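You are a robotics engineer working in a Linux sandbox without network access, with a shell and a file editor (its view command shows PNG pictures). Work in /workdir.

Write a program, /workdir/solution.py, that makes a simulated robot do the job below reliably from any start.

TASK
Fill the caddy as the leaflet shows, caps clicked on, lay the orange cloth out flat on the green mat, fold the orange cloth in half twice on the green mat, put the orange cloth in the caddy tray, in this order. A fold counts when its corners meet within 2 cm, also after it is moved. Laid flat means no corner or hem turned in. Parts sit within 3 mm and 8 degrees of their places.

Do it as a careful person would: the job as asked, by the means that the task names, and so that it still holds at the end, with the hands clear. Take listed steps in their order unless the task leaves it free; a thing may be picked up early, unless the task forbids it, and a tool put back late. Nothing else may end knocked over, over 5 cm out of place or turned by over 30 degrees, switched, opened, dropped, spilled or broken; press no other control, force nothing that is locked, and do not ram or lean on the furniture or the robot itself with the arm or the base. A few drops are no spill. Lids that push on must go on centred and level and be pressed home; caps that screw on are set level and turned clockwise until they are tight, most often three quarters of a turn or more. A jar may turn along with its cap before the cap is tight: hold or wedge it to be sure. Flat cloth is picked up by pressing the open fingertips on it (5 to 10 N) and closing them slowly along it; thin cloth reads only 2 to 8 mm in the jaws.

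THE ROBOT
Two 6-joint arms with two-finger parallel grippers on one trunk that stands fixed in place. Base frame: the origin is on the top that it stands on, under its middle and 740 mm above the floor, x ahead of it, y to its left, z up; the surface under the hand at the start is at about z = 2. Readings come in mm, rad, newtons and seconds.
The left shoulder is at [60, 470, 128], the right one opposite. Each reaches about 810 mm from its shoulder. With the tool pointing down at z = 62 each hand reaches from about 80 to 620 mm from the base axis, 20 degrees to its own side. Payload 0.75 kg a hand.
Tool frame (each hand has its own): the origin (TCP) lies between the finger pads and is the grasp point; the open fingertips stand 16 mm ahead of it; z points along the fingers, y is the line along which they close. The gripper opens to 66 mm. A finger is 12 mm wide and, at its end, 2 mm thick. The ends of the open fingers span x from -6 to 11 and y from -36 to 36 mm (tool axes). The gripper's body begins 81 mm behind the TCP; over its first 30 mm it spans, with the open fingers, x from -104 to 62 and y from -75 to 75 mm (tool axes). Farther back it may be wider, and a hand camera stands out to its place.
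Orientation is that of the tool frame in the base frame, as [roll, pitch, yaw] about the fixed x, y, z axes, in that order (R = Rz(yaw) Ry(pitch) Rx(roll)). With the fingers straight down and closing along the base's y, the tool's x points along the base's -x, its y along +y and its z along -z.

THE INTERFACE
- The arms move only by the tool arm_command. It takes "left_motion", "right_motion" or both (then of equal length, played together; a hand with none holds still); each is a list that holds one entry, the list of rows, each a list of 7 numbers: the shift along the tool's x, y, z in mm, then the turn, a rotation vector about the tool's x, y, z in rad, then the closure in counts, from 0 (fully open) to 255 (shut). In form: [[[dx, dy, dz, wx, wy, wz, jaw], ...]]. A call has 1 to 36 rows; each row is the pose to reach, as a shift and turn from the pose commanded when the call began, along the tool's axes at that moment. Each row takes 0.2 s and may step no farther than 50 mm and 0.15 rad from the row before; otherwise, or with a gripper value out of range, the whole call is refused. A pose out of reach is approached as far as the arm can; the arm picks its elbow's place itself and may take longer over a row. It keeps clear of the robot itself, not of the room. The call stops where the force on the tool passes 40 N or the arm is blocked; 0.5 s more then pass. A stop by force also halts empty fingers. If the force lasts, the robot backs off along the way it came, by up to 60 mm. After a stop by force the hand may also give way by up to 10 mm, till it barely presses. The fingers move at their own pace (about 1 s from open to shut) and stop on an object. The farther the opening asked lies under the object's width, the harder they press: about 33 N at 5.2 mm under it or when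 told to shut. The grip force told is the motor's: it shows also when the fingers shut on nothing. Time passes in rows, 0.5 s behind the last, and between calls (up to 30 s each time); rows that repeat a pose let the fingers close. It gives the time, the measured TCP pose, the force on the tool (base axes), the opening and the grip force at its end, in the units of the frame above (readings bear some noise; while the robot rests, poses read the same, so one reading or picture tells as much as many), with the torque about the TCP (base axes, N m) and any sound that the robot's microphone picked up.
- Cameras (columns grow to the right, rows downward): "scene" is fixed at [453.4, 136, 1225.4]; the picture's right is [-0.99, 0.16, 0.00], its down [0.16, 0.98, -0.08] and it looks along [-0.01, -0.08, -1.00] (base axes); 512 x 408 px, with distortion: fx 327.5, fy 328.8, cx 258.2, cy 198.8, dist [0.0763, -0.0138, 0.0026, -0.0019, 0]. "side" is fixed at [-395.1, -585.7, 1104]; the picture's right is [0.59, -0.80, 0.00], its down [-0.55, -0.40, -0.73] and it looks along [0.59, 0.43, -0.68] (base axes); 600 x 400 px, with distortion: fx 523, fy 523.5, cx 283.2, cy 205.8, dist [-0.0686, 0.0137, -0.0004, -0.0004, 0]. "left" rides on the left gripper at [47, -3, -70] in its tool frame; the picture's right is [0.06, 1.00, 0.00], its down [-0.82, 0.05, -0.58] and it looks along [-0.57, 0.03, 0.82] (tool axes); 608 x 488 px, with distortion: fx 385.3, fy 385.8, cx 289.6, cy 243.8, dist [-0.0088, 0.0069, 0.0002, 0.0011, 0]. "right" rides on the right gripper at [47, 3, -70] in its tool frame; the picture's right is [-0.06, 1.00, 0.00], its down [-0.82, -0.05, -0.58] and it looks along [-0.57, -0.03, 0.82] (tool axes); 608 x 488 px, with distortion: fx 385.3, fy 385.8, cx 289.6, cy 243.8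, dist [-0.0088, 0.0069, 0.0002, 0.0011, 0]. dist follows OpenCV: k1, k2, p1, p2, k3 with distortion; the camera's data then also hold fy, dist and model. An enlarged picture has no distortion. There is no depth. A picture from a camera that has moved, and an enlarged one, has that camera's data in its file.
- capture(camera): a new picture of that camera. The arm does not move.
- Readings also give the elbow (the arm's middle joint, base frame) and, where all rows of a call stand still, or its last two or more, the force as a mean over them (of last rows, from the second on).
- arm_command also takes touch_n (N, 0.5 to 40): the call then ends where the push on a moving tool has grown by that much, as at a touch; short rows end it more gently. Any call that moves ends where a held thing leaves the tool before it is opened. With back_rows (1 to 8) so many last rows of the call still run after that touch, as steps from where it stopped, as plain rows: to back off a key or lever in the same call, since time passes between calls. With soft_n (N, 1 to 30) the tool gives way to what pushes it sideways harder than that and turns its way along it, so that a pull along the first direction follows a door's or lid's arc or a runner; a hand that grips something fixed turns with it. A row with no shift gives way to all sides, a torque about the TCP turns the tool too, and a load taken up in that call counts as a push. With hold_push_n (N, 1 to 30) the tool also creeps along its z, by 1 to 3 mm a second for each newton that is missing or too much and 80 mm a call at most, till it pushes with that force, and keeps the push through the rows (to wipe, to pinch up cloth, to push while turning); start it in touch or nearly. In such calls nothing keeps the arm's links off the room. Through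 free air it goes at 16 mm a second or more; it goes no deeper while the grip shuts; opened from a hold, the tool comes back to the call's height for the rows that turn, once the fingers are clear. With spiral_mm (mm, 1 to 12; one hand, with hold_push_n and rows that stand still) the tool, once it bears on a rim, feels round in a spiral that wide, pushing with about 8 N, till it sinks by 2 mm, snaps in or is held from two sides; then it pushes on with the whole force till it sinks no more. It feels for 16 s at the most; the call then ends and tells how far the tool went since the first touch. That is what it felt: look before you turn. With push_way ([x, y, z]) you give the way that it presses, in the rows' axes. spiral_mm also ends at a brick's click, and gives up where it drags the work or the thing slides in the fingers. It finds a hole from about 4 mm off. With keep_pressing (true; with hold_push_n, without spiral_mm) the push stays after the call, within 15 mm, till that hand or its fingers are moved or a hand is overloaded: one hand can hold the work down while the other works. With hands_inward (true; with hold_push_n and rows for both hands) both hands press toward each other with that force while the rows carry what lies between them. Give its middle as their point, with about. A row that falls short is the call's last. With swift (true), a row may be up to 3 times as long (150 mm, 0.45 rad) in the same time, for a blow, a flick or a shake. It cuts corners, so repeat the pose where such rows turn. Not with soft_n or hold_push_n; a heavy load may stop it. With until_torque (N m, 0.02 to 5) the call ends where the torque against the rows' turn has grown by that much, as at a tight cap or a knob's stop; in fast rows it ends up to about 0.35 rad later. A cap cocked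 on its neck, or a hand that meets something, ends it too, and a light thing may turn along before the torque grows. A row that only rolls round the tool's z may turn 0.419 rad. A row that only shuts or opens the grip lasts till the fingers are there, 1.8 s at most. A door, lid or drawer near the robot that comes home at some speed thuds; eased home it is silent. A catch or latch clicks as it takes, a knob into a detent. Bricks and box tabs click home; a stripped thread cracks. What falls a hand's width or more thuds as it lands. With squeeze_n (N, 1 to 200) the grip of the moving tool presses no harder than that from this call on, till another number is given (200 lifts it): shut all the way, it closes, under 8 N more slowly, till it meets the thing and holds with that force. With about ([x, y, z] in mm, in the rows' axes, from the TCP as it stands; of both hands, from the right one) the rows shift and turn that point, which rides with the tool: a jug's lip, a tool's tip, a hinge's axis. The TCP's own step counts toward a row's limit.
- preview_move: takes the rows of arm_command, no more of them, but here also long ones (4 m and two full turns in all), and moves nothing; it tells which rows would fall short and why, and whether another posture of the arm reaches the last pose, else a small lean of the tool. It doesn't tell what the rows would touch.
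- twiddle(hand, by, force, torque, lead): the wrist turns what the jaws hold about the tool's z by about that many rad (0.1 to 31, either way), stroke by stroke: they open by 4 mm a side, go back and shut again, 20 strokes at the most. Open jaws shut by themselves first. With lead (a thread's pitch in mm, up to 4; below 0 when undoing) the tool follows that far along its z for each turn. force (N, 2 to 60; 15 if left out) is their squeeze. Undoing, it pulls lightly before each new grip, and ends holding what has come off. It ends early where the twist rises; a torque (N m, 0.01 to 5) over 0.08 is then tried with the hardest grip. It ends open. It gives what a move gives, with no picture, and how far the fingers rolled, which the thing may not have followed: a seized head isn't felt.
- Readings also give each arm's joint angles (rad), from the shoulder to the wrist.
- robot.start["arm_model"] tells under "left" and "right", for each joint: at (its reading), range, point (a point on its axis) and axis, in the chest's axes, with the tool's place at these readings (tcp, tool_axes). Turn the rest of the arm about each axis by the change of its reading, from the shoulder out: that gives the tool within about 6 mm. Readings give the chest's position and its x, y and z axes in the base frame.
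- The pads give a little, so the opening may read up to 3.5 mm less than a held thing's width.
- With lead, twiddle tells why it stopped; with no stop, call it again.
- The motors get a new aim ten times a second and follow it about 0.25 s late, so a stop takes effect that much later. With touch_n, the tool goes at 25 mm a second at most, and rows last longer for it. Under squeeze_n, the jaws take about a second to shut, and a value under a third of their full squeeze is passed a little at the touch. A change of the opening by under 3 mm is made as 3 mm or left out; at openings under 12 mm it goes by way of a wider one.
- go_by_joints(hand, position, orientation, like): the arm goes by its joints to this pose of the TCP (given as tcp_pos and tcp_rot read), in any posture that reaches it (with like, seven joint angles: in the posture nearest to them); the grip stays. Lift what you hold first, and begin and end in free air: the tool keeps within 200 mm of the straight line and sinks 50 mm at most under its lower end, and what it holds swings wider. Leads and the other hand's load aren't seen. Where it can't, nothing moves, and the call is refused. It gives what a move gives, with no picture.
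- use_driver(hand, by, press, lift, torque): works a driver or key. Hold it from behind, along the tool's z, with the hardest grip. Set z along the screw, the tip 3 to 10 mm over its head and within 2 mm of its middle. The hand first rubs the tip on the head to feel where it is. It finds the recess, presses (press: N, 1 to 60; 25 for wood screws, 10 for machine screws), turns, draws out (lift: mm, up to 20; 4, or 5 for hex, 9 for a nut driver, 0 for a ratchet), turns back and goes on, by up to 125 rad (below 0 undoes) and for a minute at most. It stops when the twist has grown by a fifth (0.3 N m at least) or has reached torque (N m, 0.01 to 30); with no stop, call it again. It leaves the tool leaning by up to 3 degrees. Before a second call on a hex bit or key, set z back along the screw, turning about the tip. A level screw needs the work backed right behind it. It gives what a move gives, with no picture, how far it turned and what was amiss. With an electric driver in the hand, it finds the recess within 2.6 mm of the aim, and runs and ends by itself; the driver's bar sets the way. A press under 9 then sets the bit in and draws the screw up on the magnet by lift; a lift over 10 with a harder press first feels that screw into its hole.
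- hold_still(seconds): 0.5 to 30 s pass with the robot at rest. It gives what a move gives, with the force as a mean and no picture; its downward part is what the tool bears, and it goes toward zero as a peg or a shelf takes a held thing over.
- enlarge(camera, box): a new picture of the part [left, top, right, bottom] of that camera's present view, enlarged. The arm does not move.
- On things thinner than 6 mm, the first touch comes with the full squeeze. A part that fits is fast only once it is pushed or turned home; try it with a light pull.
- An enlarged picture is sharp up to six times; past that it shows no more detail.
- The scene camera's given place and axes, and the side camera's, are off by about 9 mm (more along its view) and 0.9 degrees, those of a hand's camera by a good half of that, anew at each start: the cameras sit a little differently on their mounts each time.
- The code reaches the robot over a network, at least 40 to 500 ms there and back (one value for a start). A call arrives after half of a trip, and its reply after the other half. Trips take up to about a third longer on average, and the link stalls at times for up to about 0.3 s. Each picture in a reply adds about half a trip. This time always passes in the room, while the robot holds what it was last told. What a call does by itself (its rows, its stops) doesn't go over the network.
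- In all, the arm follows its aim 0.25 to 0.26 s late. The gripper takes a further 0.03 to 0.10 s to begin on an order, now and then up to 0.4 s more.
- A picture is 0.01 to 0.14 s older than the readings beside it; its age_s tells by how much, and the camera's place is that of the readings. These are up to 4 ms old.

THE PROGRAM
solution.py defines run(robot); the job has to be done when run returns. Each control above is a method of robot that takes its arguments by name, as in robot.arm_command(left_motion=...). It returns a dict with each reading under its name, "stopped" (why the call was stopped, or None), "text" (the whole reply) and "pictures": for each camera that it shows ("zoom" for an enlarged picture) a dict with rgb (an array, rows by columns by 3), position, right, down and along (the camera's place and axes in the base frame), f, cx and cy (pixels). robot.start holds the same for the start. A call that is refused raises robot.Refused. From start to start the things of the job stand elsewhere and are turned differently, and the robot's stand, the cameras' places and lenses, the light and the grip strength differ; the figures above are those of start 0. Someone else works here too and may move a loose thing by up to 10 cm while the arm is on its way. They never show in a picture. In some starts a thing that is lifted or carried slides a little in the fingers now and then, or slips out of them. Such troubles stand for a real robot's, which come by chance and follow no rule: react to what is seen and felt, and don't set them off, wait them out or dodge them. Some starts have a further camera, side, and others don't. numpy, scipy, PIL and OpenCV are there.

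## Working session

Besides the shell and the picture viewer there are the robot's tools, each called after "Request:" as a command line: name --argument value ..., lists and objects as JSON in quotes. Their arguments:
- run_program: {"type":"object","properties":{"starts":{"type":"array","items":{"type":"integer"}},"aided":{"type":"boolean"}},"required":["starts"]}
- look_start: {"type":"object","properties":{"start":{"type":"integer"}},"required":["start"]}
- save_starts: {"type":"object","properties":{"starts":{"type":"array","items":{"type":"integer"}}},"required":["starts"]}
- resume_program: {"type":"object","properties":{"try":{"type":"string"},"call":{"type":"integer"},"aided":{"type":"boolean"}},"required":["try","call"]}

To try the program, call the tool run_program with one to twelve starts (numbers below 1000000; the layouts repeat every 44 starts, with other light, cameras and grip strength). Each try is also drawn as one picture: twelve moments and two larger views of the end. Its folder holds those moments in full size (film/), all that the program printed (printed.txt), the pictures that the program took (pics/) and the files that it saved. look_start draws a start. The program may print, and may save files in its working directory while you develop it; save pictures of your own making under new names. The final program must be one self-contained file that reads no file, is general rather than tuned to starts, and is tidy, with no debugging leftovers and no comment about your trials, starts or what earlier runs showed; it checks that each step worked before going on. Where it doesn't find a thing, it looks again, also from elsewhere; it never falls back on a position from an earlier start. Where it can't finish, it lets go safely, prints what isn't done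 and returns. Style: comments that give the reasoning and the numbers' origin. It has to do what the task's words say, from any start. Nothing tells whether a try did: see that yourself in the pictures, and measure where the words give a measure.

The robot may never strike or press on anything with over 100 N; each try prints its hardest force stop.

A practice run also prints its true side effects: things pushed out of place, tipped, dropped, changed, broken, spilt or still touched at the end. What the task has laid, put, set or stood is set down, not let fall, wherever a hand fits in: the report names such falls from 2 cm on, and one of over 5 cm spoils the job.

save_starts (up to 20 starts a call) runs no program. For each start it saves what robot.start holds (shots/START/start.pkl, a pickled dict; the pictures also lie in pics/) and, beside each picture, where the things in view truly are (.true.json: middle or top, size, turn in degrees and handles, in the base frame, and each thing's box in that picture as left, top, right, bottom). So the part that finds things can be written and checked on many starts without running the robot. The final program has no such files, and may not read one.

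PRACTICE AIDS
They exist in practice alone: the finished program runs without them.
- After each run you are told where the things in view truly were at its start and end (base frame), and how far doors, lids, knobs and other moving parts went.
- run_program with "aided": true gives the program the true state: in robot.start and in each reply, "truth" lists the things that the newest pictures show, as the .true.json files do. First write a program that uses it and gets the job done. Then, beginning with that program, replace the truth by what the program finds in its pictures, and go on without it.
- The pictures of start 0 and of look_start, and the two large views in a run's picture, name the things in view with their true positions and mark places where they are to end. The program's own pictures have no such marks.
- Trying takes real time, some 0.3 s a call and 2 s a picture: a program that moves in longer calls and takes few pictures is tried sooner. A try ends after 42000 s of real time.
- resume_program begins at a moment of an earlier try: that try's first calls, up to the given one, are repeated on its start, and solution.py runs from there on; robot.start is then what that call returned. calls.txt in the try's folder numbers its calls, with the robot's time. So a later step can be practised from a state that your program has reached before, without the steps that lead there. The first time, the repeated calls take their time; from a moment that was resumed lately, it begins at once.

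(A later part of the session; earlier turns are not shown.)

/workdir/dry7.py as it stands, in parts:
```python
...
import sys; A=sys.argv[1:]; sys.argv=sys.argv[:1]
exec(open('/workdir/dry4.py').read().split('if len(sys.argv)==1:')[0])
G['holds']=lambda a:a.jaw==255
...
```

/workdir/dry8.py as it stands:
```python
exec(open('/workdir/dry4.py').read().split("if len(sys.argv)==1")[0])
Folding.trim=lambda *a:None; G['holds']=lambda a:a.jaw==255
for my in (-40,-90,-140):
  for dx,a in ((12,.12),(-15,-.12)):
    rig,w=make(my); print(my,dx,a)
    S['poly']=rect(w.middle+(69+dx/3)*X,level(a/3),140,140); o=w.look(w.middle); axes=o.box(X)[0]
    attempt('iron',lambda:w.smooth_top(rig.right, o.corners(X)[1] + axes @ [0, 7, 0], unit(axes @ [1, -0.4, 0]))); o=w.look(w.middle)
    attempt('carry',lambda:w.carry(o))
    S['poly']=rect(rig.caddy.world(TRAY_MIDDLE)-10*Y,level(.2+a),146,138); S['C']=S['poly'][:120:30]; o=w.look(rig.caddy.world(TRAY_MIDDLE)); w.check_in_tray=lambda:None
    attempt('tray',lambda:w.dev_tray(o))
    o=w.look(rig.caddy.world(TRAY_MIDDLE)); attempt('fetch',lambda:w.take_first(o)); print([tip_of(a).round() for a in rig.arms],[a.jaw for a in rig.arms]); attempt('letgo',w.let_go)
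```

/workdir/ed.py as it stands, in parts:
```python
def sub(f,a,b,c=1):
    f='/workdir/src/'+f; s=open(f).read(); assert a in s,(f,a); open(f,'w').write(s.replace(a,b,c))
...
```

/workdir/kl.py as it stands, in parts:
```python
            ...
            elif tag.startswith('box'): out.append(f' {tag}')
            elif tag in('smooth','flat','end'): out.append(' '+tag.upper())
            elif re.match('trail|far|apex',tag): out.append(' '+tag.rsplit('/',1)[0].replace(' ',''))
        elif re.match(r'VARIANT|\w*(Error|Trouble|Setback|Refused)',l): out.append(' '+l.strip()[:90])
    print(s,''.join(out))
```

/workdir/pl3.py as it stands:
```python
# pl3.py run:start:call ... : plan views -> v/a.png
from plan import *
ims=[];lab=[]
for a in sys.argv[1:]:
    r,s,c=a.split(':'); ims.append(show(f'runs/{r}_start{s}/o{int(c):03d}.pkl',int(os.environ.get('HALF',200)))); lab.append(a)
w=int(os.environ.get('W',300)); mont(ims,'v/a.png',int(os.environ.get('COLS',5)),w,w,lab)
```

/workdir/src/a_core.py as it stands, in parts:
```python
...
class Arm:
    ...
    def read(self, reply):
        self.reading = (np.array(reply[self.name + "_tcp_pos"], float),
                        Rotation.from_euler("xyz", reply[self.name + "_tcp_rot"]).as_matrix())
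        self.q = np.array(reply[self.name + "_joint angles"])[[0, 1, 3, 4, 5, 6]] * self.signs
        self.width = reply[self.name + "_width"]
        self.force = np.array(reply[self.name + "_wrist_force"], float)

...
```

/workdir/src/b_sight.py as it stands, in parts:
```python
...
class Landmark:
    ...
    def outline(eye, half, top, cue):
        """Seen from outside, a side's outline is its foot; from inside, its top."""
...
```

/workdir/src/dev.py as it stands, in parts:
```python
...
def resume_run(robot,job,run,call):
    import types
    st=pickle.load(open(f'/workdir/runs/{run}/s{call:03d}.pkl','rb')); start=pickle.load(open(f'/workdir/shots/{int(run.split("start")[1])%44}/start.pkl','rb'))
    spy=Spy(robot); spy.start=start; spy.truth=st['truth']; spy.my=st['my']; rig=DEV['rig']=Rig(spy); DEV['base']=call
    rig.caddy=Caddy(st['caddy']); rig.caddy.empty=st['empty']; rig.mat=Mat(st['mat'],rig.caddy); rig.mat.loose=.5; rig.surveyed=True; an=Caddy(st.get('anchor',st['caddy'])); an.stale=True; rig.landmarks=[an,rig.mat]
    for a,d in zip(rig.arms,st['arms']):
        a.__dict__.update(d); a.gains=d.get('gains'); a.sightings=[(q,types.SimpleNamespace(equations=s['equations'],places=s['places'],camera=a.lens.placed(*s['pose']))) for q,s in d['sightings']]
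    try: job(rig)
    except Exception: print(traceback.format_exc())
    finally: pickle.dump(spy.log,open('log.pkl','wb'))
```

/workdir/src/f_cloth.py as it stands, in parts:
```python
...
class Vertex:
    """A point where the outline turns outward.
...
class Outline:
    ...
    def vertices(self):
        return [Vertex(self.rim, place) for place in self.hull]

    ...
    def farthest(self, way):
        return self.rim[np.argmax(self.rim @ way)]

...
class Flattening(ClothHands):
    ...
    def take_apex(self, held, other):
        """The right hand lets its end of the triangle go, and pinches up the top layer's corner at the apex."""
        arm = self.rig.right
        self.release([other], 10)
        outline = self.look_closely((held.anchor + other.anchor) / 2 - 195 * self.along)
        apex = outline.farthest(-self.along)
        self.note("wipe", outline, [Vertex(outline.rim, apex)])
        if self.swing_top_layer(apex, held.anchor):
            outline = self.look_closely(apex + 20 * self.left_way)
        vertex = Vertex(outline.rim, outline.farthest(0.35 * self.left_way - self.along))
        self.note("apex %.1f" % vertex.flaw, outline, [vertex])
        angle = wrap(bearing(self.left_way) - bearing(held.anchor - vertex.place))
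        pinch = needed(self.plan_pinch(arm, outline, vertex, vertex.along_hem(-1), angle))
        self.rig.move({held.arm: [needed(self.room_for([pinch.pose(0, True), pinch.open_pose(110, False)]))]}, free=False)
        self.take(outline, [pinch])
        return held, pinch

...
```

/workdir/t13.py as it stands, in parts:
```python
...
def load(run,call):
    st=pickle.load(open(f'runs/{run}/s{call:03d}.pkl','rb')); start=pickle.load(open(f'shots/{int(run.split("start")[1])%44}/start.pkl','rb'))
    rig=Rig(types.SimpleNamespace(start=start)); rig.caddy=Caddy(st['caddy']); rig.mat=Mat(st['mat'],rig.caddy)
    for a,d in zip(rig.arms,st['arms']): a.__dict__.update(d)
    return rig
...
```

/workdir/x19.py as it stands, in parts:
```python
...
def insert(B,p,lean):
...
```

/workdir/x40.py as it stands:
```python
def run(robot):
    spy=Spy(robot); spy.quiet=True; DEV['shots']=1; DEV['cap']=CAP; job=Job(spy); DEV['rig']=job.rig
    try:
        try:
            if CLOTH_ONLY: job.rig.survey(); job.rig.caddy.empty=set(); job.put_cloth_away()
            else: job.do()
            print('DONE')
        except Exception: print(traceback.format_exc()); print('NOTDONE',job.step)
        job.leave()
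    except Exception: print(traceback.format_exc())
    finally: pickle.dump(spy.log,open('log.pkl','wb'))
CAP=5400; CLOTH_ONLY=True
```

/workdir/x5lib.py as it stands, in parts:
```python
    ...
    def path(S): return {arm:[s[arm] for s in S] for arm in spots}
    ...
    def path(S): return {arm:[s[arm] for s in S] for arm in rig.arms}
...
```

```bash
cd /workdir && cat > /tmp/e3.py <<'E'
import sys; sys.path.insert(0,'/workdir')
from ed import *
f='f_cloth.py'
sub(f,'''        vertex = Vertex(outline.rim, outline.farthest(0.35 * self.left_way - self.along))
''','''        vertex = max(outline.vertices(), key=lambda v: v.place @ (0.35 * self.left_way - self.along) - 4 * min(v.flaw, 5))
''')
sub('dev.py','''start=pickle.load(open(f'/workdir/shots/{int(run.split("start")[1])%44}/start.pkl','rb'))''','''import os; p=f'/workdir/runs/{run}/start.pkl'; start=pickle.load(open(p if os.path.exists(p) else f'/workdir/shots/{int(run.split("start")[1])%44}/start.pkl','rb'))''')
E
python3 /tmp/e3.py; sed -i "s/^    spy=Spy(robot); spy.quiet/    pickle.dump(dict(robot.start),open('start.pkl','wb'))\n    spy=Spy(robot); spy.quiet/" x40.py; ./mk.sh x40.py; python3 dry7.py apex 055:1:70 055:10:154 056:36:476 055:26:141 2>&1 | grep -v WARN | cut -c1-150; python3 - <<'E'
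s=open('/workdir/kl.py').read()
s=s.replace("elif tag in('smooth','flat','end')","elif re.match(r'rub \d|out ',tag): out.append(' '+tag.upper().replace(' ',''))\n            elif tag in('smooth','flat','end')").replace("'trail|far|apex'","'trail|far|apex|wipe'").replace("r'VARIANT|","r'DONE|NOTDONE|The |VARIANT|")
open('/workdir/kl.py','w').write(s)
E
python3 dry8.py 2>&1 | cut -c1-150 | head -20
```

```text
055:1:70
    wipe c0:11/0.6
    apex 0.6 c0:11/0.6
    shut [('l', [417.0, 49.0], 'lean 0.40', 'q5 0.3'), ('r', [283.0, -99.0], 'lean 0.00', 'q5 0.1')]
055:10:154
    wipe c2:10/0.8
    apex 0.8 c2:8/0.8
    shut [('l', [413.0, 42.0], 'lean 0.41', 'q5 0.3'), ('r', [324.0, -114.0], 'lean 0.00', 'q5 -0.3')]
056:36:476
    wipe c2:3/0.3
    apex 3.4 c0:12/3.4
    shut [('l', [410.0, 59.0], 'lean 0.50', 'q5 0.9'), ('r', [301.0, -116.0], 'lean 0.00', 'q5 0.3')]
055:26:141
    wipe c2:4/0.8
    apex 0.8 c2:3/0.8
    shut [('l', [413.0, 44.0], 'lean 0.56', 'q5 0.2'), ('r', [303.0, -98.0], 'lean 0.00', 'q5 0.1')]
-40 12 0.12
  TROUBLE fetch pinch the cloth lay out of the right hand's reach [36, 11, 2150] o=w.look(rig.caddy.world(TRAY_MIDDLE)); attempt('fetch',lambda:w.take
[array([271., 222., 111.]), array([ 296., -397.,  264.])] [255, 23]
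-40 -15 -0.12
  TROUBLE fetch pinch the cloth lay out of the right hand's reach [36, 11, 2150] o=w.look(rig.caddy.world(TRAY_MIDDLE)); attempt('fetch',lambda:w.take
[array([337., 239., 111.]), array([ 296., -397.,  264.])] [255, 23]
-90 12 0.12
  TROUBLE fetch pinch the cloth lay out of the right hand's reach [36, 11, 2150] o=w.look(rig.caddy.world(TRAY_MIDDLE)); attempt('fetch',lambda:w.take
[array([287., 178., 111.]), array([ 296., -397.,  264.])] [255, 23]
-90 -15 -0.12
  TROUBLE fetch pinch the cloth lay out of the right hand's reach [36, 11, 2150] o=w.look(rig.caddy.world(TRAY_MIDDLE)); attempt('fetch',lambda:w.take
[array([328., 188., 111.]), array([ 296., -397.,  264.])] [255, 23]
-140 12 0.12
  TROUBLE fetch pinch the cloth lay out of the right hand's reach [36, 11, 2150] o=w.look(rig.caddy.world(TRAY_MIDDLE)); attempt('fetch',lambda:w.take
[array([286., 127., 111.]), array([ 296., -397.,  264.])] [255, 23]
  WARN letgo left [336.  56.  32.] elbow 0.87 pitch 1.19 step 0.12 gap 4
-140 -15 -0.12
[array([296., 397., 264.]), array([263., 111.,   7.])] [23, 255]
  WARN letgo right [263. 110.  55.] elbow 0.49 pitch 1.27 step 0.16 gap 25
<stdin>:2: SyntaxWarning: invalid escape sequence '\d'
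```

Request:
run_program --starts '[46,54,66,67,70,71,74,75,76,81,82,84]' --aided true

```text
start 46: the program ran to its end; ended at 804 s after 456 calls; force stops 0; side effects: none; picture: runs/061_start46/film.png
truly, at the start (base frame, mm): screen spray middle [657.0, 305.0, 45.0], turned -129.0 degrees; putty pot middle [499.0, 484.0, 22.0], turned -152.0 degrees; red dust brush middle [663.0, 216.0, 39.0], turned -74.0 degrees; yellow swab tube middle [504.0, 309.0, 35.0], turned -109.0 degrees; teal spray cap middle [672.0, 74.0, 13.0], turned -77.0 degrees; purple pot cap middle [609.0, 366.0, 5.0], turned -14.0 degrees; black tube cap middle [547.0, 377.0, 7.0], turned -16.0 degrees; orange cloth middle [294.0, -376.0, 21.0], its own corners [[261.0, -414.0, 1.0], [332.0, -472.0, 1.0], [273.0, -442.0, 45.0], [328.0, -278.0, 1.0]], 22% lying open; green mat top [374.0, -40.0, 2.0], turned -90.0 degrees; caddy tray top [306.0, 280.0, 4.0], turned -90.0 degrees; yellow mended phone middle [467.0, 755.0, 77.0], turned -90.0 degrees; test charger middle [345.0, 795.0, 19.0], turned -90.0 degrees; green mended phone middle [467.0, 675.0, 77.0], turned -90.0 degrees; blue mended phone middle [467.0, 835.0, 77.0], turned -90.0 degrees; black mended phone middle [467.0, 595.0, 77.0], turned -90.0 degrees; charging lead plug middle [282.0, 602.0, 4.0], turned 0.0 degrees
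truly, at the end (base frame, mm): screen spray middle [657.0, 305.0, 45.0], turned -129.0 degrees; putty pot middle [499.0, 484.0, 22.0], turned -152.0 degrees; red dust brush middle [663.0, 216.0, 39.0], turned -74.0 degrees; yellow swab tube middle [504.0, 309.0, 35.0], turned -109.0 degrees; teal spray cap middle [672.0, 74.0, 13.0], turned -77.0 degrees; purple pot cap middle [609.0, 366.0, 5.0], turned -14.0 degrees; black tube cap middle [547.0, 377.0, 7.0], turned -16.0 degrees; orange cloth middle [307.0, 254.0, 8.0], its own corners [[262.0, 186.0, 5.0], [263.0, 185.0, 5.0], [265.0, 185.0, 6.0], [260.0, 178.0, 30.0]], 25% lying open; green mat top [374.0, -40.0, 2.0], turned -90.0 degrees; caddy tray top [306.0, 280.0, 4.0], turned -90.0 degrees; white charging lead middle [303.0, 494.0, 2.0]; care caddy middle [337.0, 280.0, 12.0], turned -90.0 degrees; white charging lead middle [381.0, 494.0, 2.0]; white charging lead middle [225.0, 494.0, 2.0]; black mended phone middle [467.0, 595.0, 77.0], turned -90.0 degrees; charging lead plug middle [324.0, 602.0, 4.0], turned 0.0 degrees

start 54: the program ran to its end; ended at 941 s after 585 calls; force stops 0; side effects: none; picture: runs/061_start54/film.png
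truly, at the start (base frame, mm): screen spray middle [661.0, 253.0, 45.0], turned -46.0 degrees; putty pot middle [625.0, -15.0, 22.0], turned 48.0 degrees; red dust brush middle [581.0, 103.0, 39.0], turned -122.0 degrees; yellow swab tube middle [577.0, 416.0, 35.0], turned 78.0 degrees; teal spray cap middle [543.0, 273.0, 13.0], turned -173.0 degrees; purple pot cap middle [538.0, 167.0, 5.0], turned 30.0 degrees; black tube cap middle [475.0, 413.0, 7.0], turned -12.0 degrees; orange cloth middle [324.0, -454.0, 23.0], its own corners [[289.0, -455.0, 1.0], [329.0, -543.0, 1.0], [270.0, -472.0, 40.0], [378.0, -355.0, 2.0]], 19% lying open; green mat top [374.0, -90.0, 2.0], turned -90.0 degrees; caddy tray top [306.0, 230.0, 4.0], turned -90.0 degrees; care caddy middle [337.0, 230.0, 12.0], turned -90.0 degrees; white charging lead middle [381.0, 444.0, 2.0]; caddy leaflet middle [646.0, -335.0, 133.0], turned -90.0 degrees; white charging lead middle [303.0, 444.0, 2.0]; white charging lead middle [225.0, 444.0, 2.0]; black mended phone middle [467.0, 545.0, 77.0], turned -90.0 degrees
truly, at the end (base frame, mm): screen spray middle [661.0, 253.0, 45.0], turned -46.0 degrees; putty pot middle [625.0, -15.0, 22.0], turned 48.0 degrees; red dust brush middle [581.0, 103.0, 39.0], turned -122.0 degrees; yellow swab tube middle [577.0, 416.0, 35.0], turned 78.0 degrees; teal spray cap middle [543.0, 273.0, 13.0], turned -173.0 degrees; purple pot cap middle [538.0, 167.0, 5.0], turned 30.0 degrees; black tube cap middle [475.0, 413.0, 7.0], turned -12.0 degrees; orange cloth middle [310.0, -64.0, 4.0], its own corners [[456.0, 54.0, 3.0], [433.0, -211.0, 3.0], [171.0, -182.0, 1.0], [186.0, 87.0, 1.0]], 95% lying open; green mat top [374.0, -90.0, 2.0], turned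 -90.0 degrees; caddy tray top [306.0, 230.0, 4.0], turned -90.0 degrees; white charging lead middle [303.0, 444.0, 2.0]; white charging lead middle [225.0, 444.0, 2.0]; white charging lead middle [381.0, 444.0, 2.0]; black mended phone middle [467.0, 545.0, 77.0], turned -90.0 degrees; charging lead plug middle [282.0, 552.0, 4.0], turned 0.0 degrees; charging lead plug middle [324.0, 552.0, 4.0], turned 0.0 degrees

start 66: the program ran to its end; ended at 634 s after 401 calls; force stops 0; side effects: none; picture: runs/061_start66/film.png
truly, at the start (base frame, mm): screen spray middle [578.0, 436.0, 45.0], turned 147.0 degrees; putty pot middle [495.0, 419.0, 22.0], turned -105.0 degrees; red dust brush middle [691.0, 193.0, 39.0], turned -90.0 degrees; yellow swab tube middle [664.0, 60.0, 35.0], turned 82.0 degrees; teal spray cap middle [680.0, 261.0, 13.0], turned -9.0 degrees; purple pot cap middle [534.0, 332.0, 5.0], turned -100.0 degrees; black tube cap middle [606.0, 118.0, 7.0], turned -120.0 degrees; orange cloth middle [316.0, -370.0, 20.0], its own corners [[283.0, -399.0, 1.0], [365.0, -457.0, 1.0], [300.0, -435.0, 21.0], [313.0, -280.0, 1.0]], 20% lying open; green mat top [374.0, -40.0, 2.0], turned -90.0 degrees; caddy tray top [306.0, 280.0, 4.0], turned -90.0 degrees; test charger middle [345.0, 795.0, 19.0], turned -90.0 degrees; yellow mended phone middle [467.0, 755.0, 77.0], turned -90.0 degrees; green mended phone middle [467.0, 675.0, 77.0], turned -90.0 degrees; blue mended phone middle [467.0, 835.0, 77.0], turned -90.0 degrees; charging lead plug middle [324.0, 602.0, 4.0], turned 0.0 degrees; charging lead plug middle [282.0, 602.0, 4.0], turned 0.0 degrees
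truly, at the end (base frame, mm): screen spray middle [578.0, 436.0, 45.0], turned 147.0 degrees; putty pot middle [495.0, 419.0, 22.0], turned -105.0 degrees; red dust brush middle [691.0, 193.0, 39.0], turned -90.0 degrees; yellow swab tube middle [664.0, 60.0, 35.0], turned 82.0 degrees; teal spray cap middle [680.0, 261.0, 13.0], turned -9.0 degrees; purple pot cap middle [534.0, 332.0, 5.0], turned -100.0 degrees; black tube cap middle [606.0, 118.0, 7.0], turned -120.0 degrees; orange cloth middle [310.0, 278.0, 8.0], its own corners [[261.0, 190.0, 6.0], [260.0, 195.0, 5.0], [257.0, 195.0, 7.0], [278.0, 300.0, 6.0]], 26% lying open; green mat top [374.0, -40.0, 2.0], turned -90.0 degrees; caddy tray top [306.0, 280.0, 4.0], turned -90.0 degrees; white charging lead middle [303.0, 494.0, 2.0]; white charging lead middle [225.0, 494.0, 2.0]; white charging lead middle [381.0, 494.0, 2.0]; care caddy middle [337.0, 280.0, 12.0], turned -90.0 degrees; black mended phone middle [467.0, 595.0, 77.0], turned -90.0 degrees; charging lead plug middle [282.0, 602.0, 4.0], turned 0.0 degrees

start 67: the program ran to its end; ended at 1027 s after 704 calls; force stops 0; side effects: none; picture: runs/061_start67/film.png
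truly, at the start (base frame, mm): screen spray middle [544.0, 489.0, 45.0], turned -111.0 degrees; putty pot middle [690.0, 401.0, 22.0], turned 133.0 degrees; red dust brush middle [511.0, 373.0, 39.0], turned -84.0 degrees; yellow swab tube middle [607.0, -20.0, 35.0], turned -70.0 degrees; teal spray cap middle [603.0, 351.0, 13.0], turned -90.0 degrees; purple pot cap middle [588.0, 234.0, 5.0], turned 157.0 degrees; black tube cap middle [511.0, 289.0, 7.0], turned -73.0 degrees; orange cloth middle [412.0, -379.0, 21.0], its own corners [[368.0, -400.0, 1.0], [432.0, -487.0, 1.0], [381.0, -441.0, 26.0], [449.0, -312.0, 1.0]], 20% lying open; green mat top [374.0, -40.0, 2.0], turned -90.0 degrees; caddy tray top [306.0, 280.0, 4.0], turned -90.0 degrees; test charger middle [345.0, 795.0, 19.0], turned -90.0 degrees; yellow mended phone middle [467.0, 755.0, 77.0], turned -90.0 degrees; blue mended phone middle [467.0, 835.0, 77.0], turned -90.0 degrees; green mended phone middle [467.0, 675.0, 77.0], turned -90.0 degrees; white mended phone middle [467.0, 915.0, 77.0], turned -90.0 degrees; charging lead plug middle [282.0, 602.0, 4.0], turned 0.0 degrees
truly, at the end (base frame, mm): screen spray middle [544.0, 489.0, 45.0], turned -111.0 degrees; putty pot middle [690.0, 401.0, 22.0], turned 133.0 degrees; red dust brush middle [511.0, 373.0, 39.0], turned -84.0 degrees; yellow swab tube middle [607.0, -20.0, 35.0], turned -70.0 degrees; teal spray cap middle [603.0, 351.0, 13.0], turned -90.0 degrees; purple pot cap middle [588.0, 234.0, 5.0], turned 157.0 degrees; black tube cap middle [511.0, 289.0, 7.0], turned -73.0 degrees; orange cloth middle [341.0, -126.0, 15.0], its own corners [[352.0, -148.0, 16.0], [413.0, -91.0, 10.0], [406.0, -86.0, 3.0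], [319.0, -132.0, 3.0]], 25% lying open; green mat top [374.0, -40.0, 2.0], turned -90.0 degrees; caddy tray top [306.0, 280.0, 4.0], turned -90.0 degrees; white charging lead middle [303.0, 494.0, 2.0]; white charging lead middle [225.0, 494.0, 2.0]; white charging lead middle [381.0, 494.0, 2.0]; care caddy middle [337.0, 280.0, 12.0], turned -90.0 degrees; black mended phone middle [467.0, 595.0, 77.0], turned -90.0 degrees; charging lead plug middle [282.0, 602.0, 4.0], turned 0.0 degrees

start 70: the program ran to its end; ended at 1077 s after 698 calls; force stops 0; side effects: none; picture: runs/061_start70/film.png
truly, at the start (base frame, mm): screen spray middle [660.0, 297.0, 45.0], turned 61.0 degrees; putty pot middle [688.0, 61.0, 22.0], turned -71.0 degrees; red dust brush middle [600.0, 270.0, 39.0], turned -101.0 degrees; yellow swab tube middle [629.0, 79.0, 35.0], turned 121.0 degrees; teal spray cap middle [524.0, 273.0, 13.0], turned -169.0 degrees; purple pot cap middle [522.0, 197.0, 5.0], turned 103.0 degrees; black tube cap middle [627.0, 201.0, 7.0], turned -59.0 degrees; orange cloth middle [350.0, -440.0, 21.0], its own corners [[339.0, -459.0, 1.0], [418.0, -509.0, 17.0], [354.0, -506.0, 21.0], [365.0, -367.0, 5.0]], 20% lying open; green mat top [374.0, -90.0, 2.0], turned -90.0 degrees; caddy tray top [306.0, 230.0, 4.0], turned -90.0 degrees; test charger middle [345.0, 745.0, 19.0], turned -90.0 degrees; yellow mended phone middle [467.0, 705.0, 77.0], turned -90.0 degrees; blue mended phone middle [467.0, 785.0, 77.0], turned -90.0 degrees; green mended phone middle [467.0, 625.0, 77.0], turned -90.0 degrees; white mended phone middle [467.0, 865.0, 77.0], turned -90.0 degrees; charging lead plug middle [324.0, 552.0, 4.0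], turned 0.0 degrees
truly, at the end (base frame, mm): screen spray middle [660.0, 297.0, 45.0], turned 61.0 degrees; putty pot middle [688.0, 61.0, 22.0], turned -71.0 degrees; red dust brush middle [600.0, 270.0, 39.0], turned -101.0 degrees; yellow swab tube middle [629.0, 79.0, 35.0], turned 121.0 degrees; teal spray cap middle [524.0, 273.0, 13.0], turned -169.0 degrees; purple pot cap middle [522.0, 197.0, 5.0], turned 103.0 degrees; black tube cap middle [627.0, 201.0, 7.0], turned -59.0 degrees; orange cloth middle [324.0, -57.0, 4.0], its own corners [[460.0, -186.0, 3.0], [184.0, -190.0, 7.0], [197.0, 82.0, 3.0], [449.0, 67.0, 15.0]], 93% lying open; green mat top [374.0, -90.0, 2.0], turned -90.0 degrees; caddy tray top [306.0, 230.0, 4.0], turned -90.0 degrees; white charging lead middle [303.0, 444.0, 2.0]; white charging lead middle [225.0, 444.0, 2.0]; white charging lead middle [381.0, 444.0, 2.0]; black mended phone middle [467.0, 545.0, 77.0], turned -90.0 degrees; charging lead plug middle [282.0, 552.0, 4.0], turned 0.0 degrees; charging lead plug middle [324.0, 552.0, 4.0], turned 0.0 degrees

start 71: the program ran to its end; ended at 71 s after 51 calls; force stops 0; side effects: none; picture: runs/061_start71/film.png
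truly, at the start (base frame, mm): screen spray middle [500.0, 492.0, 45.0], turned 132.0 degrees; putty pot middle [608.0, 113.0, 22.0], turned -172.0 degrees; red dust brush middle [520.0, 355.0, 39.0], turned -75.0 degrees; yellow swab tube middle [602.0, 309.0, 35.0], turned -153.0 degrees; teal spray cap middle [517.0, 272.0, 13.0], turned 170.0 degrees; purple pot cap middle [655.0, 300.0, 5.0], turned -179.0 degrees; black tube cap middle [577.0, 251.0, 7.0], turned -88.0 degrees; orange cloth middle [366.0, -406.0, 23.0], its own corners [[333.0, -420.0, 1.0], [386.0, -494.0, 1.0], [337.0, -472.0, 7.0], [424.0, -341.0, 2.0]], 19% lying open; green mat top [374.0, -40.0, 2.0], turned -90.0 degrees; caddy tray top [306.0, 280.0, 4.0], turned -90.0 degrees; care caddy middle [337.0, 280.0, 12.0], turned -90.0 degrees; caddy leaflet middle [646.0, -285.0, 133.0], turned -90.0 degrees; white charging lead middle [303.0, 494.0, 2.0]; white charging lead middle [225.0, 494.0, 2.0]; white charging lead middle [381.0, 494.0, 2.0]
truly, at the end (base frame, mm): screen spray middle [500.0, 492.0, 45.0], turned 132.0 degrees; putty pot middle [608.0, 113.0, 22.0], turned -172.0 degrees; red dust brush middle [520.0, 355.0, 39.0], turned -75.0 degrees; yellow swab tube middle [602.0, 309.0, 35.0], turned -153.0 degrees; teal spray cap middle [517.0, 272.0, 13.0], turned 170.0 degrees; purple pot cap middle [655.0, 300.0, 5.0], turned -179.0 degrees; black tube cap middle [577.0, 251.0, 7.0], turned -88.0 degrees; orange cloth middle [366.0, -406.0, 23.0], its own corners [[333.0, -420.0, 1.0], [386.0, -494.0, 1.0], [337.0, -472.0, 7.0], [424.0, -341.0, 2.0]], 19% lying open; green mat top [374.0, -40.0, 2.0], turned -90.0 degrees; caddy tray top [306.0, 280.0, 4.0], turned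 -90.0 degrees; white charging lead middle [303.0, 494.0, 2.0]; white charging lead middle [381.0, 494.0, 2.0]; white charging lead middle [225.0, 494.0, 2.0]; care caddy middle [337.0, 280.0, 12.0], turned -90.0 degrees; black mended phone middle [467.0, 595.0, 77.0], turned -90.0 degrees; charging lead plug middle [324.0, 602.0, 4.0], turned 0.0 degrees

start 74: the program ran to its end; ended at 874 s after 588 calls; force stops 0; side effects: none; picture: runs/061_start74/film.png
truly, at the start (base frame, mm): screen spray middle [530.0, 428.0, 45.0], turned -161.0 degrees; putty pot middle [589.0, 208.0, 22.0], turned 168.0 degrees; red dust brush middle [715.0, 187.0, 39.0], turned -90.0 degrees; yellow swab tube middle [676.0, 247.0, 35.0], turned -29.0 degrees; teal spray cap middle [535.0, 244.0, 13.0], turned -67.0 degrees; purple pot cap middle [676.0, 342.0, 5.0], turned 87.0 degrees; black tube cap middle [614.0, 148.0, 7.0], turned 117.0 degrees; orange cloth middle [312.0, -373.0, 18.0], its own corners [[299.0, -402.0, 1.0], [388.0, -436.0, 1.0], [311.0, -441.0, 23.0], [304.0, -265.0, 9.0]], 19% lying open; green mat top [374.0, -40.0, 2.0], turned -90.0 degrees; caddy tray top [306.0, 280.0, 4.0], turned -90.0 degrees; yellow mended phone middle [467.0, 755.0, 77.0], turned -90.0 degrees; test charger middle [345.0, 795.0, 19.0], turned -90.0 degrees; green mended phone middle [467.0, 675.0, 77.0], turned -90.0 degrees; blue mended phone middle [467.0, 835.0, 77.0], turned -90.0 degrees; black mended phone middle [467.0, 595.0, 77.0], turned -90.0 degrees; charging lead plug middle [282.0, 602.0, 4.0], turned 0.0 degrees
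truly, at the end (base frame, mm): screen spray middle [530.0, 428.0, 45.0], turned -161.0 degrees; putty pot middle [589.0, 208.0, 22.0], turned 168.0 degrees; red dust brush middle [715.0, 187.0, 39.0], turned -90.0 degrees; yellow swab tube middle [676.0, 247.0, 35.0], turned -29.0 degrees; teal spray cap middle [535.0, 244.0, 13.0], turned -67.0 degrees; purple pot cap middle [676.0, 342.0, 5.0], turned 87.0 degrees; black tube cap middle [614.0, 148.0, 7.0], turned 117.0 degrees; orange cloth middle [378.0, -113.0, 6.0], its own corners [[437.0, 68.0, 5.0], [284.0, -130.0, 3.0], [399.0, -304.0, 1.0], [267.0, -97.0, 18.0]], 55% lying open; green mat top [374.0, -40.0, 2.0], turned -90.0 degrees; caddy tray top [306.0, 281.0, 4.0], turned -90.0 degrees; white charging lead middle [303.0, 494.0, 2.0]; care caddy middle [337.0, 281.0, 12.0], turned -90.0 degrees; white charging lead middle [381.0, 494.0, 2.0]; white charging lead middle [225.0, 494.0, 2.0]; black mended phone middle [467.0, 595.0, 77.0], turned -90.0 degrees; charging lead plug middle [324.0, 602.0, 4.0], turned 0.0 degrees

start 75: the program ran to its end; ended at 831 s after 515 calls; force stops 0; side effects: none; picture: runs/061_start75/film.png
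truly, at the start (base frame, mm): screen spray middle [502.0, 470.0, 45.0], turned -147.0 degrees; putty pot middle [617.0, 107.0, 22.0], turned -12.0 degrees; red dust brush middle [541.0, 222.0, 39.0], turned -53.0 degrees; yellow swab tube middle [585.0, 271.0, 35.0], turned -174.0 degrees; teal spray cap middle [569.0, 355.0, 13.0], turned -92.0 degrees; purple pot cap middle [517.0, 391.0, 5.0], turned -7.0 degrees; black tube cap middle [682.0, 224.0, 7.0], turned -23.0 degrees; orange cloth middle [279.0, -366.0, 17.0], its own corners [[252.0, -385.0, 1.0], [294.0, -462.0, 17.0], [249.0, -431.0, 18.0], [314.0, -281.0, 1.0]], 21% lying open; green mat top [374.0, -40.0, 2.0], turned -90.0 degrees; caddy tray top [306.0, 280.0, 4.0], turned -90.0 degrees; test charger middle [345.0, 795.0, 19.0], turned -90.0 degrees; yellow mended phone middle [467.0, 755.0, 77.0], turned -90.0 degrees; green mended phone middle [467.0, 675.0, 77.0], turned -90.0 degrees; blue mended phone middle [467.0, 835.0, 77.0], turned -90.0 degrees; charging lead plug middle [282.0, 602.0, 4.0], turned 0.0 degrees; charging lead plug middle [324.0, 602.0, 4.0], turned 0.0 degrees
truly, at the end (base frame, mm): screen spray middle [502.0, 470.0, 45.0], turned -147.0 degrees; putty pot middle [617.0, 107.0, 22.0], turned -12.0 degrees; red dust brush middle [541.0, 222.0, 39.0], turned -53.0 degrees; yellow swab tube middle [585.0, 271.0, 35.0], turned -174.0 degrees; teal spray cap middle [569.0, 355.0, 13.0], turned -92.0 degrees; purple pot cap middle [517.0, 391.0, 5.0], turned -7.0 degrees; black tube cap middle [682.0, 224.0, 7.0], turned -23.0 degrees; orange cloth middle [305.0, -33.0, 5.0], its own corners [[189.0, -179.0, 2.0], [446.0, -142.0, 17.0], [404.0, 114.0, 9.0], [237.0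, 80.0, 4.0]], 83% lying open; green mat top [374.0, -40.0, 2.0], turned -90.0 degrees; caddy tray top [306.0, 280.0, 4.0], turned -90.0 degrees; white charging lead middle [303.0, 494.0, 2.0]; white charging lead middle [225.0, 494.0, 2.0]; white charging lead middle [381.0, 494.0, 2.0]; care caddy middle [337.0, 280.0, 12.0], turned -90.0 degrees; black mended phone middle [467.0, 595.0, 77.0], turned -90.0 degrees; charging lead plug middle [282.0, 602.0, 4.0], turned 0.0 degrees

start 76: the program ran to its end; ended at 446 s after 292 calls; force stops 0; side effects: none; picture: runs/061_start76/film.png
truly, at the start (base frame, mm): screen spray middle [607.0, 76.0, 45.0], turned 118.0 degrees; putty pot middle [458.0, 470.0, 22.0], turned -14.0 degrees; red dust brush middle [529.0, 309.0, 39.0], turned -102.0 degrees; yellow swab tube middle [569.0, 313.0, 35.0], turned 148.0 degrees; teal spray cap middle [669.0, 373.0, 13.0], turned 132.0 degrees; purple pot cap middle [520.0, 366.0, 5.0], turned 169.0 degrees; black tube cap middle [583.0, 176.0, 7.0], turned 59.0 degrees; orange cloth middle [373.0, -369.0, 20.0], its own corners [[346.0, -380.0, 1.0], [393.0, -472.0, 1.0], [332.0, -432.0, 28.0], [425.0, -331.0, 3.0]], 19% lying open; green mat top [374.0, -40.0, 2.0], turned -90.0 degrees; caddy tray top [306.0, 280.0, 4.0], turned -90.0 degrees; test charger middle [345.0, 795.0, 19.0], turned -90.0 degrees; yellow mended phone middle [467.0, 755.0, 77.0], turned -90.0 degrees; green mended phone middle [467.0, 675.0, 77.0], turned -90.0 degrees; blue mended phone middle [467.0, 835.0, 77.0], turned -90.0 degrees; charging lead plug middle [324.0, 602.0, 4.0], turned 0.0 degrees; charging lead plug middle [282.0, 602.0, 4.0], turned 0.0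 degrees
truly, at the end (base frame, mm): screen spray middle [607.0, 76.0, 45.0], turned 118.0 degrees; putty pot middle [458.0, 470.0, 22.0], turned -14.0 degrees; red dust brush middle [529.0, 309.0, 39.0], turned -102.0 degrees; yellow swab tube middle [569.0, 313.0, 35.0], turned 148.0 degrees; teal spray cap middle [669.0, 373.0, 13.0], turned 132.0 degrees; purple pot cap middle [520.0, 366.0, 5.0], turned 169.0 degrees; black tube cap middle [583.0, 176.0, 7.0], turned 59.0 degrees; orange cloth middle [311.0, 271.0, 7.0], its own corners [[282.0, 187.0, 6.0], [274.0, 190.0, 5.0], [271.0, 191.0, 5.0], [279.0, 187.0, 6.0]], 26% lying open; green mat top [374.0, -40.0, 2.0], turned -90.0 degrees; caddy tray top [305.0, 283.0, 4.0], turned -91.0 degrees; white charging lead middle [303.0, 494.0, 2.0]; white charging lead middle [225.0, 494.0, 2.0]; care caddy middle [336.0, 282.0, 12.0], turned -91.0 degrees; white charging lead middle [381.0, 494.0, 2.0]; black mended phone middle [467.0, 595.0, 77.0], turned -90.0 degrees; charging lead plug middle [282.0, 602.0, 4.0], turned 0.0 degrees

start 81: the program ran to its end; ended at 1011 s after 674 calls; force stops 0; side effects: none; picture: runs/061_start81/film.png
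truly, at the start (base frame, mm): screen spray middle [565.0, 223.0, 45.0], turned -105.0 degrees; putty pot middle [597.0, 165.0, 22.0], turned 86.0 degrees; red dust brush middle [588.0, 272.0, 39.0], turned -97.0 degrees; yellow swab tube middle [564.0, 476.0, 35.0], turned -48.0 degrees; teal spray cap middle [636.0, 269.0, 13.0], turned 40.0 degrees; purple pot cap middle [632.0, 86.0, 5.0], turned 136.0 degrees; black tube cap middle [532.0, 400.0, 7.0], turned 146.0 degrees; orange cloth middle [322.0, -387.0, 19.0], its own corners [[287.0, -409.0, 1.0], [349.0, -485.0, 1.0], [301.0, -456.0, 10.0], [359.0, -313.0, 11.0]], 20% lying open; green mat top [374.0, -40.0, 2.0], turned -90.0 degrees; caddy tray top [306.0, 280.0, 4.0], turned -90.0 degrees; test charger middle [345.0, 795.0, 19.0], turned -90.0 degrees; yellow mended phone middle [467.0, 755.0, 77.0], turned -90.0 degrees; green mended phone middle [467.0, 675.0, 77.0], turned -90.0 degrees; blue mended phone middle [467.0, 835.0, 77.0], turned -90.0 degrees; charging lead plug middle [282.0, 602.0, 4.0], turned 0.0 degrees; charging lead plug middle [324.0, 602.0, 4.0], turned 0.0 degrees
truly, at the end (base frame, mm): screen spray middle [565.0, 223.0, 45.0], turned -105.0 degrees; putty pot middle [597.0, 165.0, 22.0], turned 86.0 degrees; red dust brush middle [588.0, 272.0, 39.0], turned -97.0 degrees; yellow swab tube middle [564.0, 476.0, 35.0], turned -48.0 degrees; teal spray cap middle [636.0, 269.0, 13.0], turned 40.0 degrees; purple pot cap middle [632.0, 86.0, 5.0], turned 136.0 degrees; black tube cap middle [532.0, 400.0, 7.0], turned 146.0 degrees; orange cloth middle [306.0, -70.0, 4.0], its own corners [[188.0, 87.0, 2.0], [158.0, -176.0, 1.0], [421.0, -224.0, 9.0], [455.0, 43.0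, 3.0]], 95% lying open; green mat top [374.0, -40.0, 2.0], turned -90.0 degrees; caddy tray top [306.0, 280.0, 4.0], turned -90.0 degrees; white charging lead middle [303.0, 494.0, 2.0]; white charging lead middle [225.0, 494.0, 2.0]; care caddy middle [337.0, 280.0, 12.0], turned -90.0 degrees; white charging lead middle [381.0, 494.0, 2.0]; black mended phone middle [467.0, 595.0, 77.0], turned -90.0 degrees; charging lead plug middle [282.0, 602.0, 4.0], turned 0.0 degrees

start 82: the program ran to its end; ended at 842 s after 579 calls; force stops 0; side effects: none; picture: runs/061_start82/film.png
truly, at the start (base frame, mm): screen spray middle [619.0, 83.0, 45.0], turned -108.0 degrees; putty pot middle [523.0, 134.0, 22.0], turned 31.0 degrees; red dust brush middle [509.0, 207.0, 39.0], turned -100.0 degrees; yellow swab tube middle [463.0, 348.0, 35.0], turned 18.0 degrees; teal spray cap middle [685.0, 154.0, 13.0], turned -50.0 degrees; purple pot cap middle [696.0, 227.0, 5.0], turned -83.0 degrees; black tube cap middle [686.0, 109.0, 7.0], turned 69.0 degrees; orange cloth middle [315.0, -457.0, 21.0], its own corners [[272.0, -486.0, 1.0], [320.0, -557.0, 1.0], [276.0, -512.0, 46.0], [390.0, -376.0, 4.0]], 20% lying open; green mat top [374.0, -140.0, 2.0], turned -90.0 degrees; caddy tray top [306.0, 180.0, 4.0], turned -90.0 degrees; yellow mended phone middle [467.0, 655.0, 77.0], turned -90.0 degrees; blue mended phone middle [467.0, 735.0, 77.0], turned -90.0 degrees; test charger middle [345.0, 695.0, 19.0], turned -90.0 degrees; green mended phone middle [467.0, 575.0, 77.0], turned -90.0 degrees; white mended phone middle [467.0, 815.0, 77.0], turned -90.0 degrees; black mended phone middle [467.0, 495.0, 77.0], turned -90.0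 degrees
truly, at the end (base frame, mm): screen spray middle [619.0, 83.0, 45.0], turned -108.0 degrees; putty pot middle [523.0, 134.0, 22.0], turned 31.0 degrees; red dust brush middle [509.0, 207.0, 39.0], turned -100.0 degrees; yellow swab tube middle [463.0, 348.0, 35.0], turned 18.0 degrees; teal spray cap middle [685.0, 154.0, 13.0], turned -50.0 degrees; purple pot cap middle [696.0, 227.0, 5.0], turned -83.0 degrees; black tube cap middle [686.0, 109.0, 7.0], turned 69.0 degrees; orange cloth middle [353.0, -85.0, 3.0], its own corners [[491.0, 51.0, 3.0], [489.0, -222.0, 3.0], [218.0, -219.0, 6.0], [223.0, 43.0, 3.0]], 98% lying open; green mat top [374.0, -140.0, 2.0], turned -90.0 degrees; caddy tray top [306.0, 180.0, 4.0], turned -90.0 degrees; white charging lead middle [303.0, 394.0, 2.0]; black mended phone middle [467.0, 495.0, 77.0], turned -90.0 degrees; white charging lead middle [225.0, 394.0, 2.0]; white charging lead middle [381.0, 394.0, 2.0]; charging lead plug middle [282.0, 502.0, 4.0], turned 0.0 degrees; charging lead plug middle [402.0, 502.0, 4.0], turned 0.0 degrees

start 84: the program ran to its end; ended at 661 s after 360 calls; force stops 0; side effects: none; picture: runs/061_start84/film.png
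truly, at the start (base frame, mm): screen spray middle [548.0, 324.0, 45.0], turned -92.0 degrees; putty pot middle [680.0, 113.0, 22.0], turned 97.0 degrees; red dust brush middle [645.0, 176.0, 39.0], turned -100.0 degrees; yellow swab tube middle [609.0, 254.0, 35.0], turned -49.0 degrees; teal spray cap middle [687.0, 263.0, 13.0], turned -69.0 degrees; purple pot cap middle [544.0, 379.0, 5.0], turned 18.0 degrees; black tube cap middle [610.0, 70.0, 7.0], turned 143.0 degrees; orange cloth middle [284.0, -387.0, 21.0], its own corners [[247.0, -391.0, 1.0], [279.0, -480.0, 13.0], [260.0, -447.0, 43.0], [344.0, -325.0, 2.0]], 20% lying open; green mat top [374.0, -40.0, 2.0], turned -90.0 degrees; caddy tray top [306.0, 280.0, 4.0], turned -90.0 degrees; test charger middle [345.0, 795.0, 19.0], turned -90.0 degrees; yellow mended phone middle [467.0, 755.0, 77.0], turned -90.0 degrees; green mended phone middle [467.0, 675.0, 77.0], turned -90.0 degrees; blue mended phone middle [467.0, 835.0, 77.0], turned -90.0 degrees; charging lead plug middle [324.0, 602.0, 4.0], turned 0.0 degrees; charging lead plug middle [282.0, 602.0, 4.0], turned 0.0 degrees
truly, at the end (base frame, mm): screen spray middle [548.0, 324.0, 45.0], turned -92.0 degrees; putty pot middle [680.0, 113.0, 22.0], turned 97.0 degrees; red dust brush middle [645.0, 176.0, 39.0], turned -100.0 degrees; yellow swab tube middle [609.0, 254.0, 35.0], turned -49.0 degrees; teal spray cap middle [687.0, 263.0, 13.0], turned -69.0 degrees; purple pot cap middle [544.0, 379.0, 5.0], turned 18.0 degrees; black tube cap middle [610.0, 70.0, 7.0], turned 143.0 degrees; orange cloth middle [308.0, 294.0, 8.0], its own corners [[263.0, 206.0, 10.0], [265.0, 207.0, 5.0], [247.0, 215.0, 7.0], [274.0, 318.0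, 6.0]], 27% lying open; green mat top [374.0, -40.0, 2.0], turned -90.0 degrees; caddy tray top [306.0, 280.0, 4.0], turned -90.0 degrees; white charging lead middle [303.0, 494.0, 2.0]; white charging lead middle [225.0, 494.0, 2.0]; white charging lead middle [381.0, 494.0, 2.0]; care caddy middle [337.0, 280.0, 12.0], turned -90.0 degrees; black mended phone middle [467.0, 595.0, 77.0], turned -90.0 degrees; charging lead plug middle [282.0, 602.0, 4.0], turned 0.0 degrees
```

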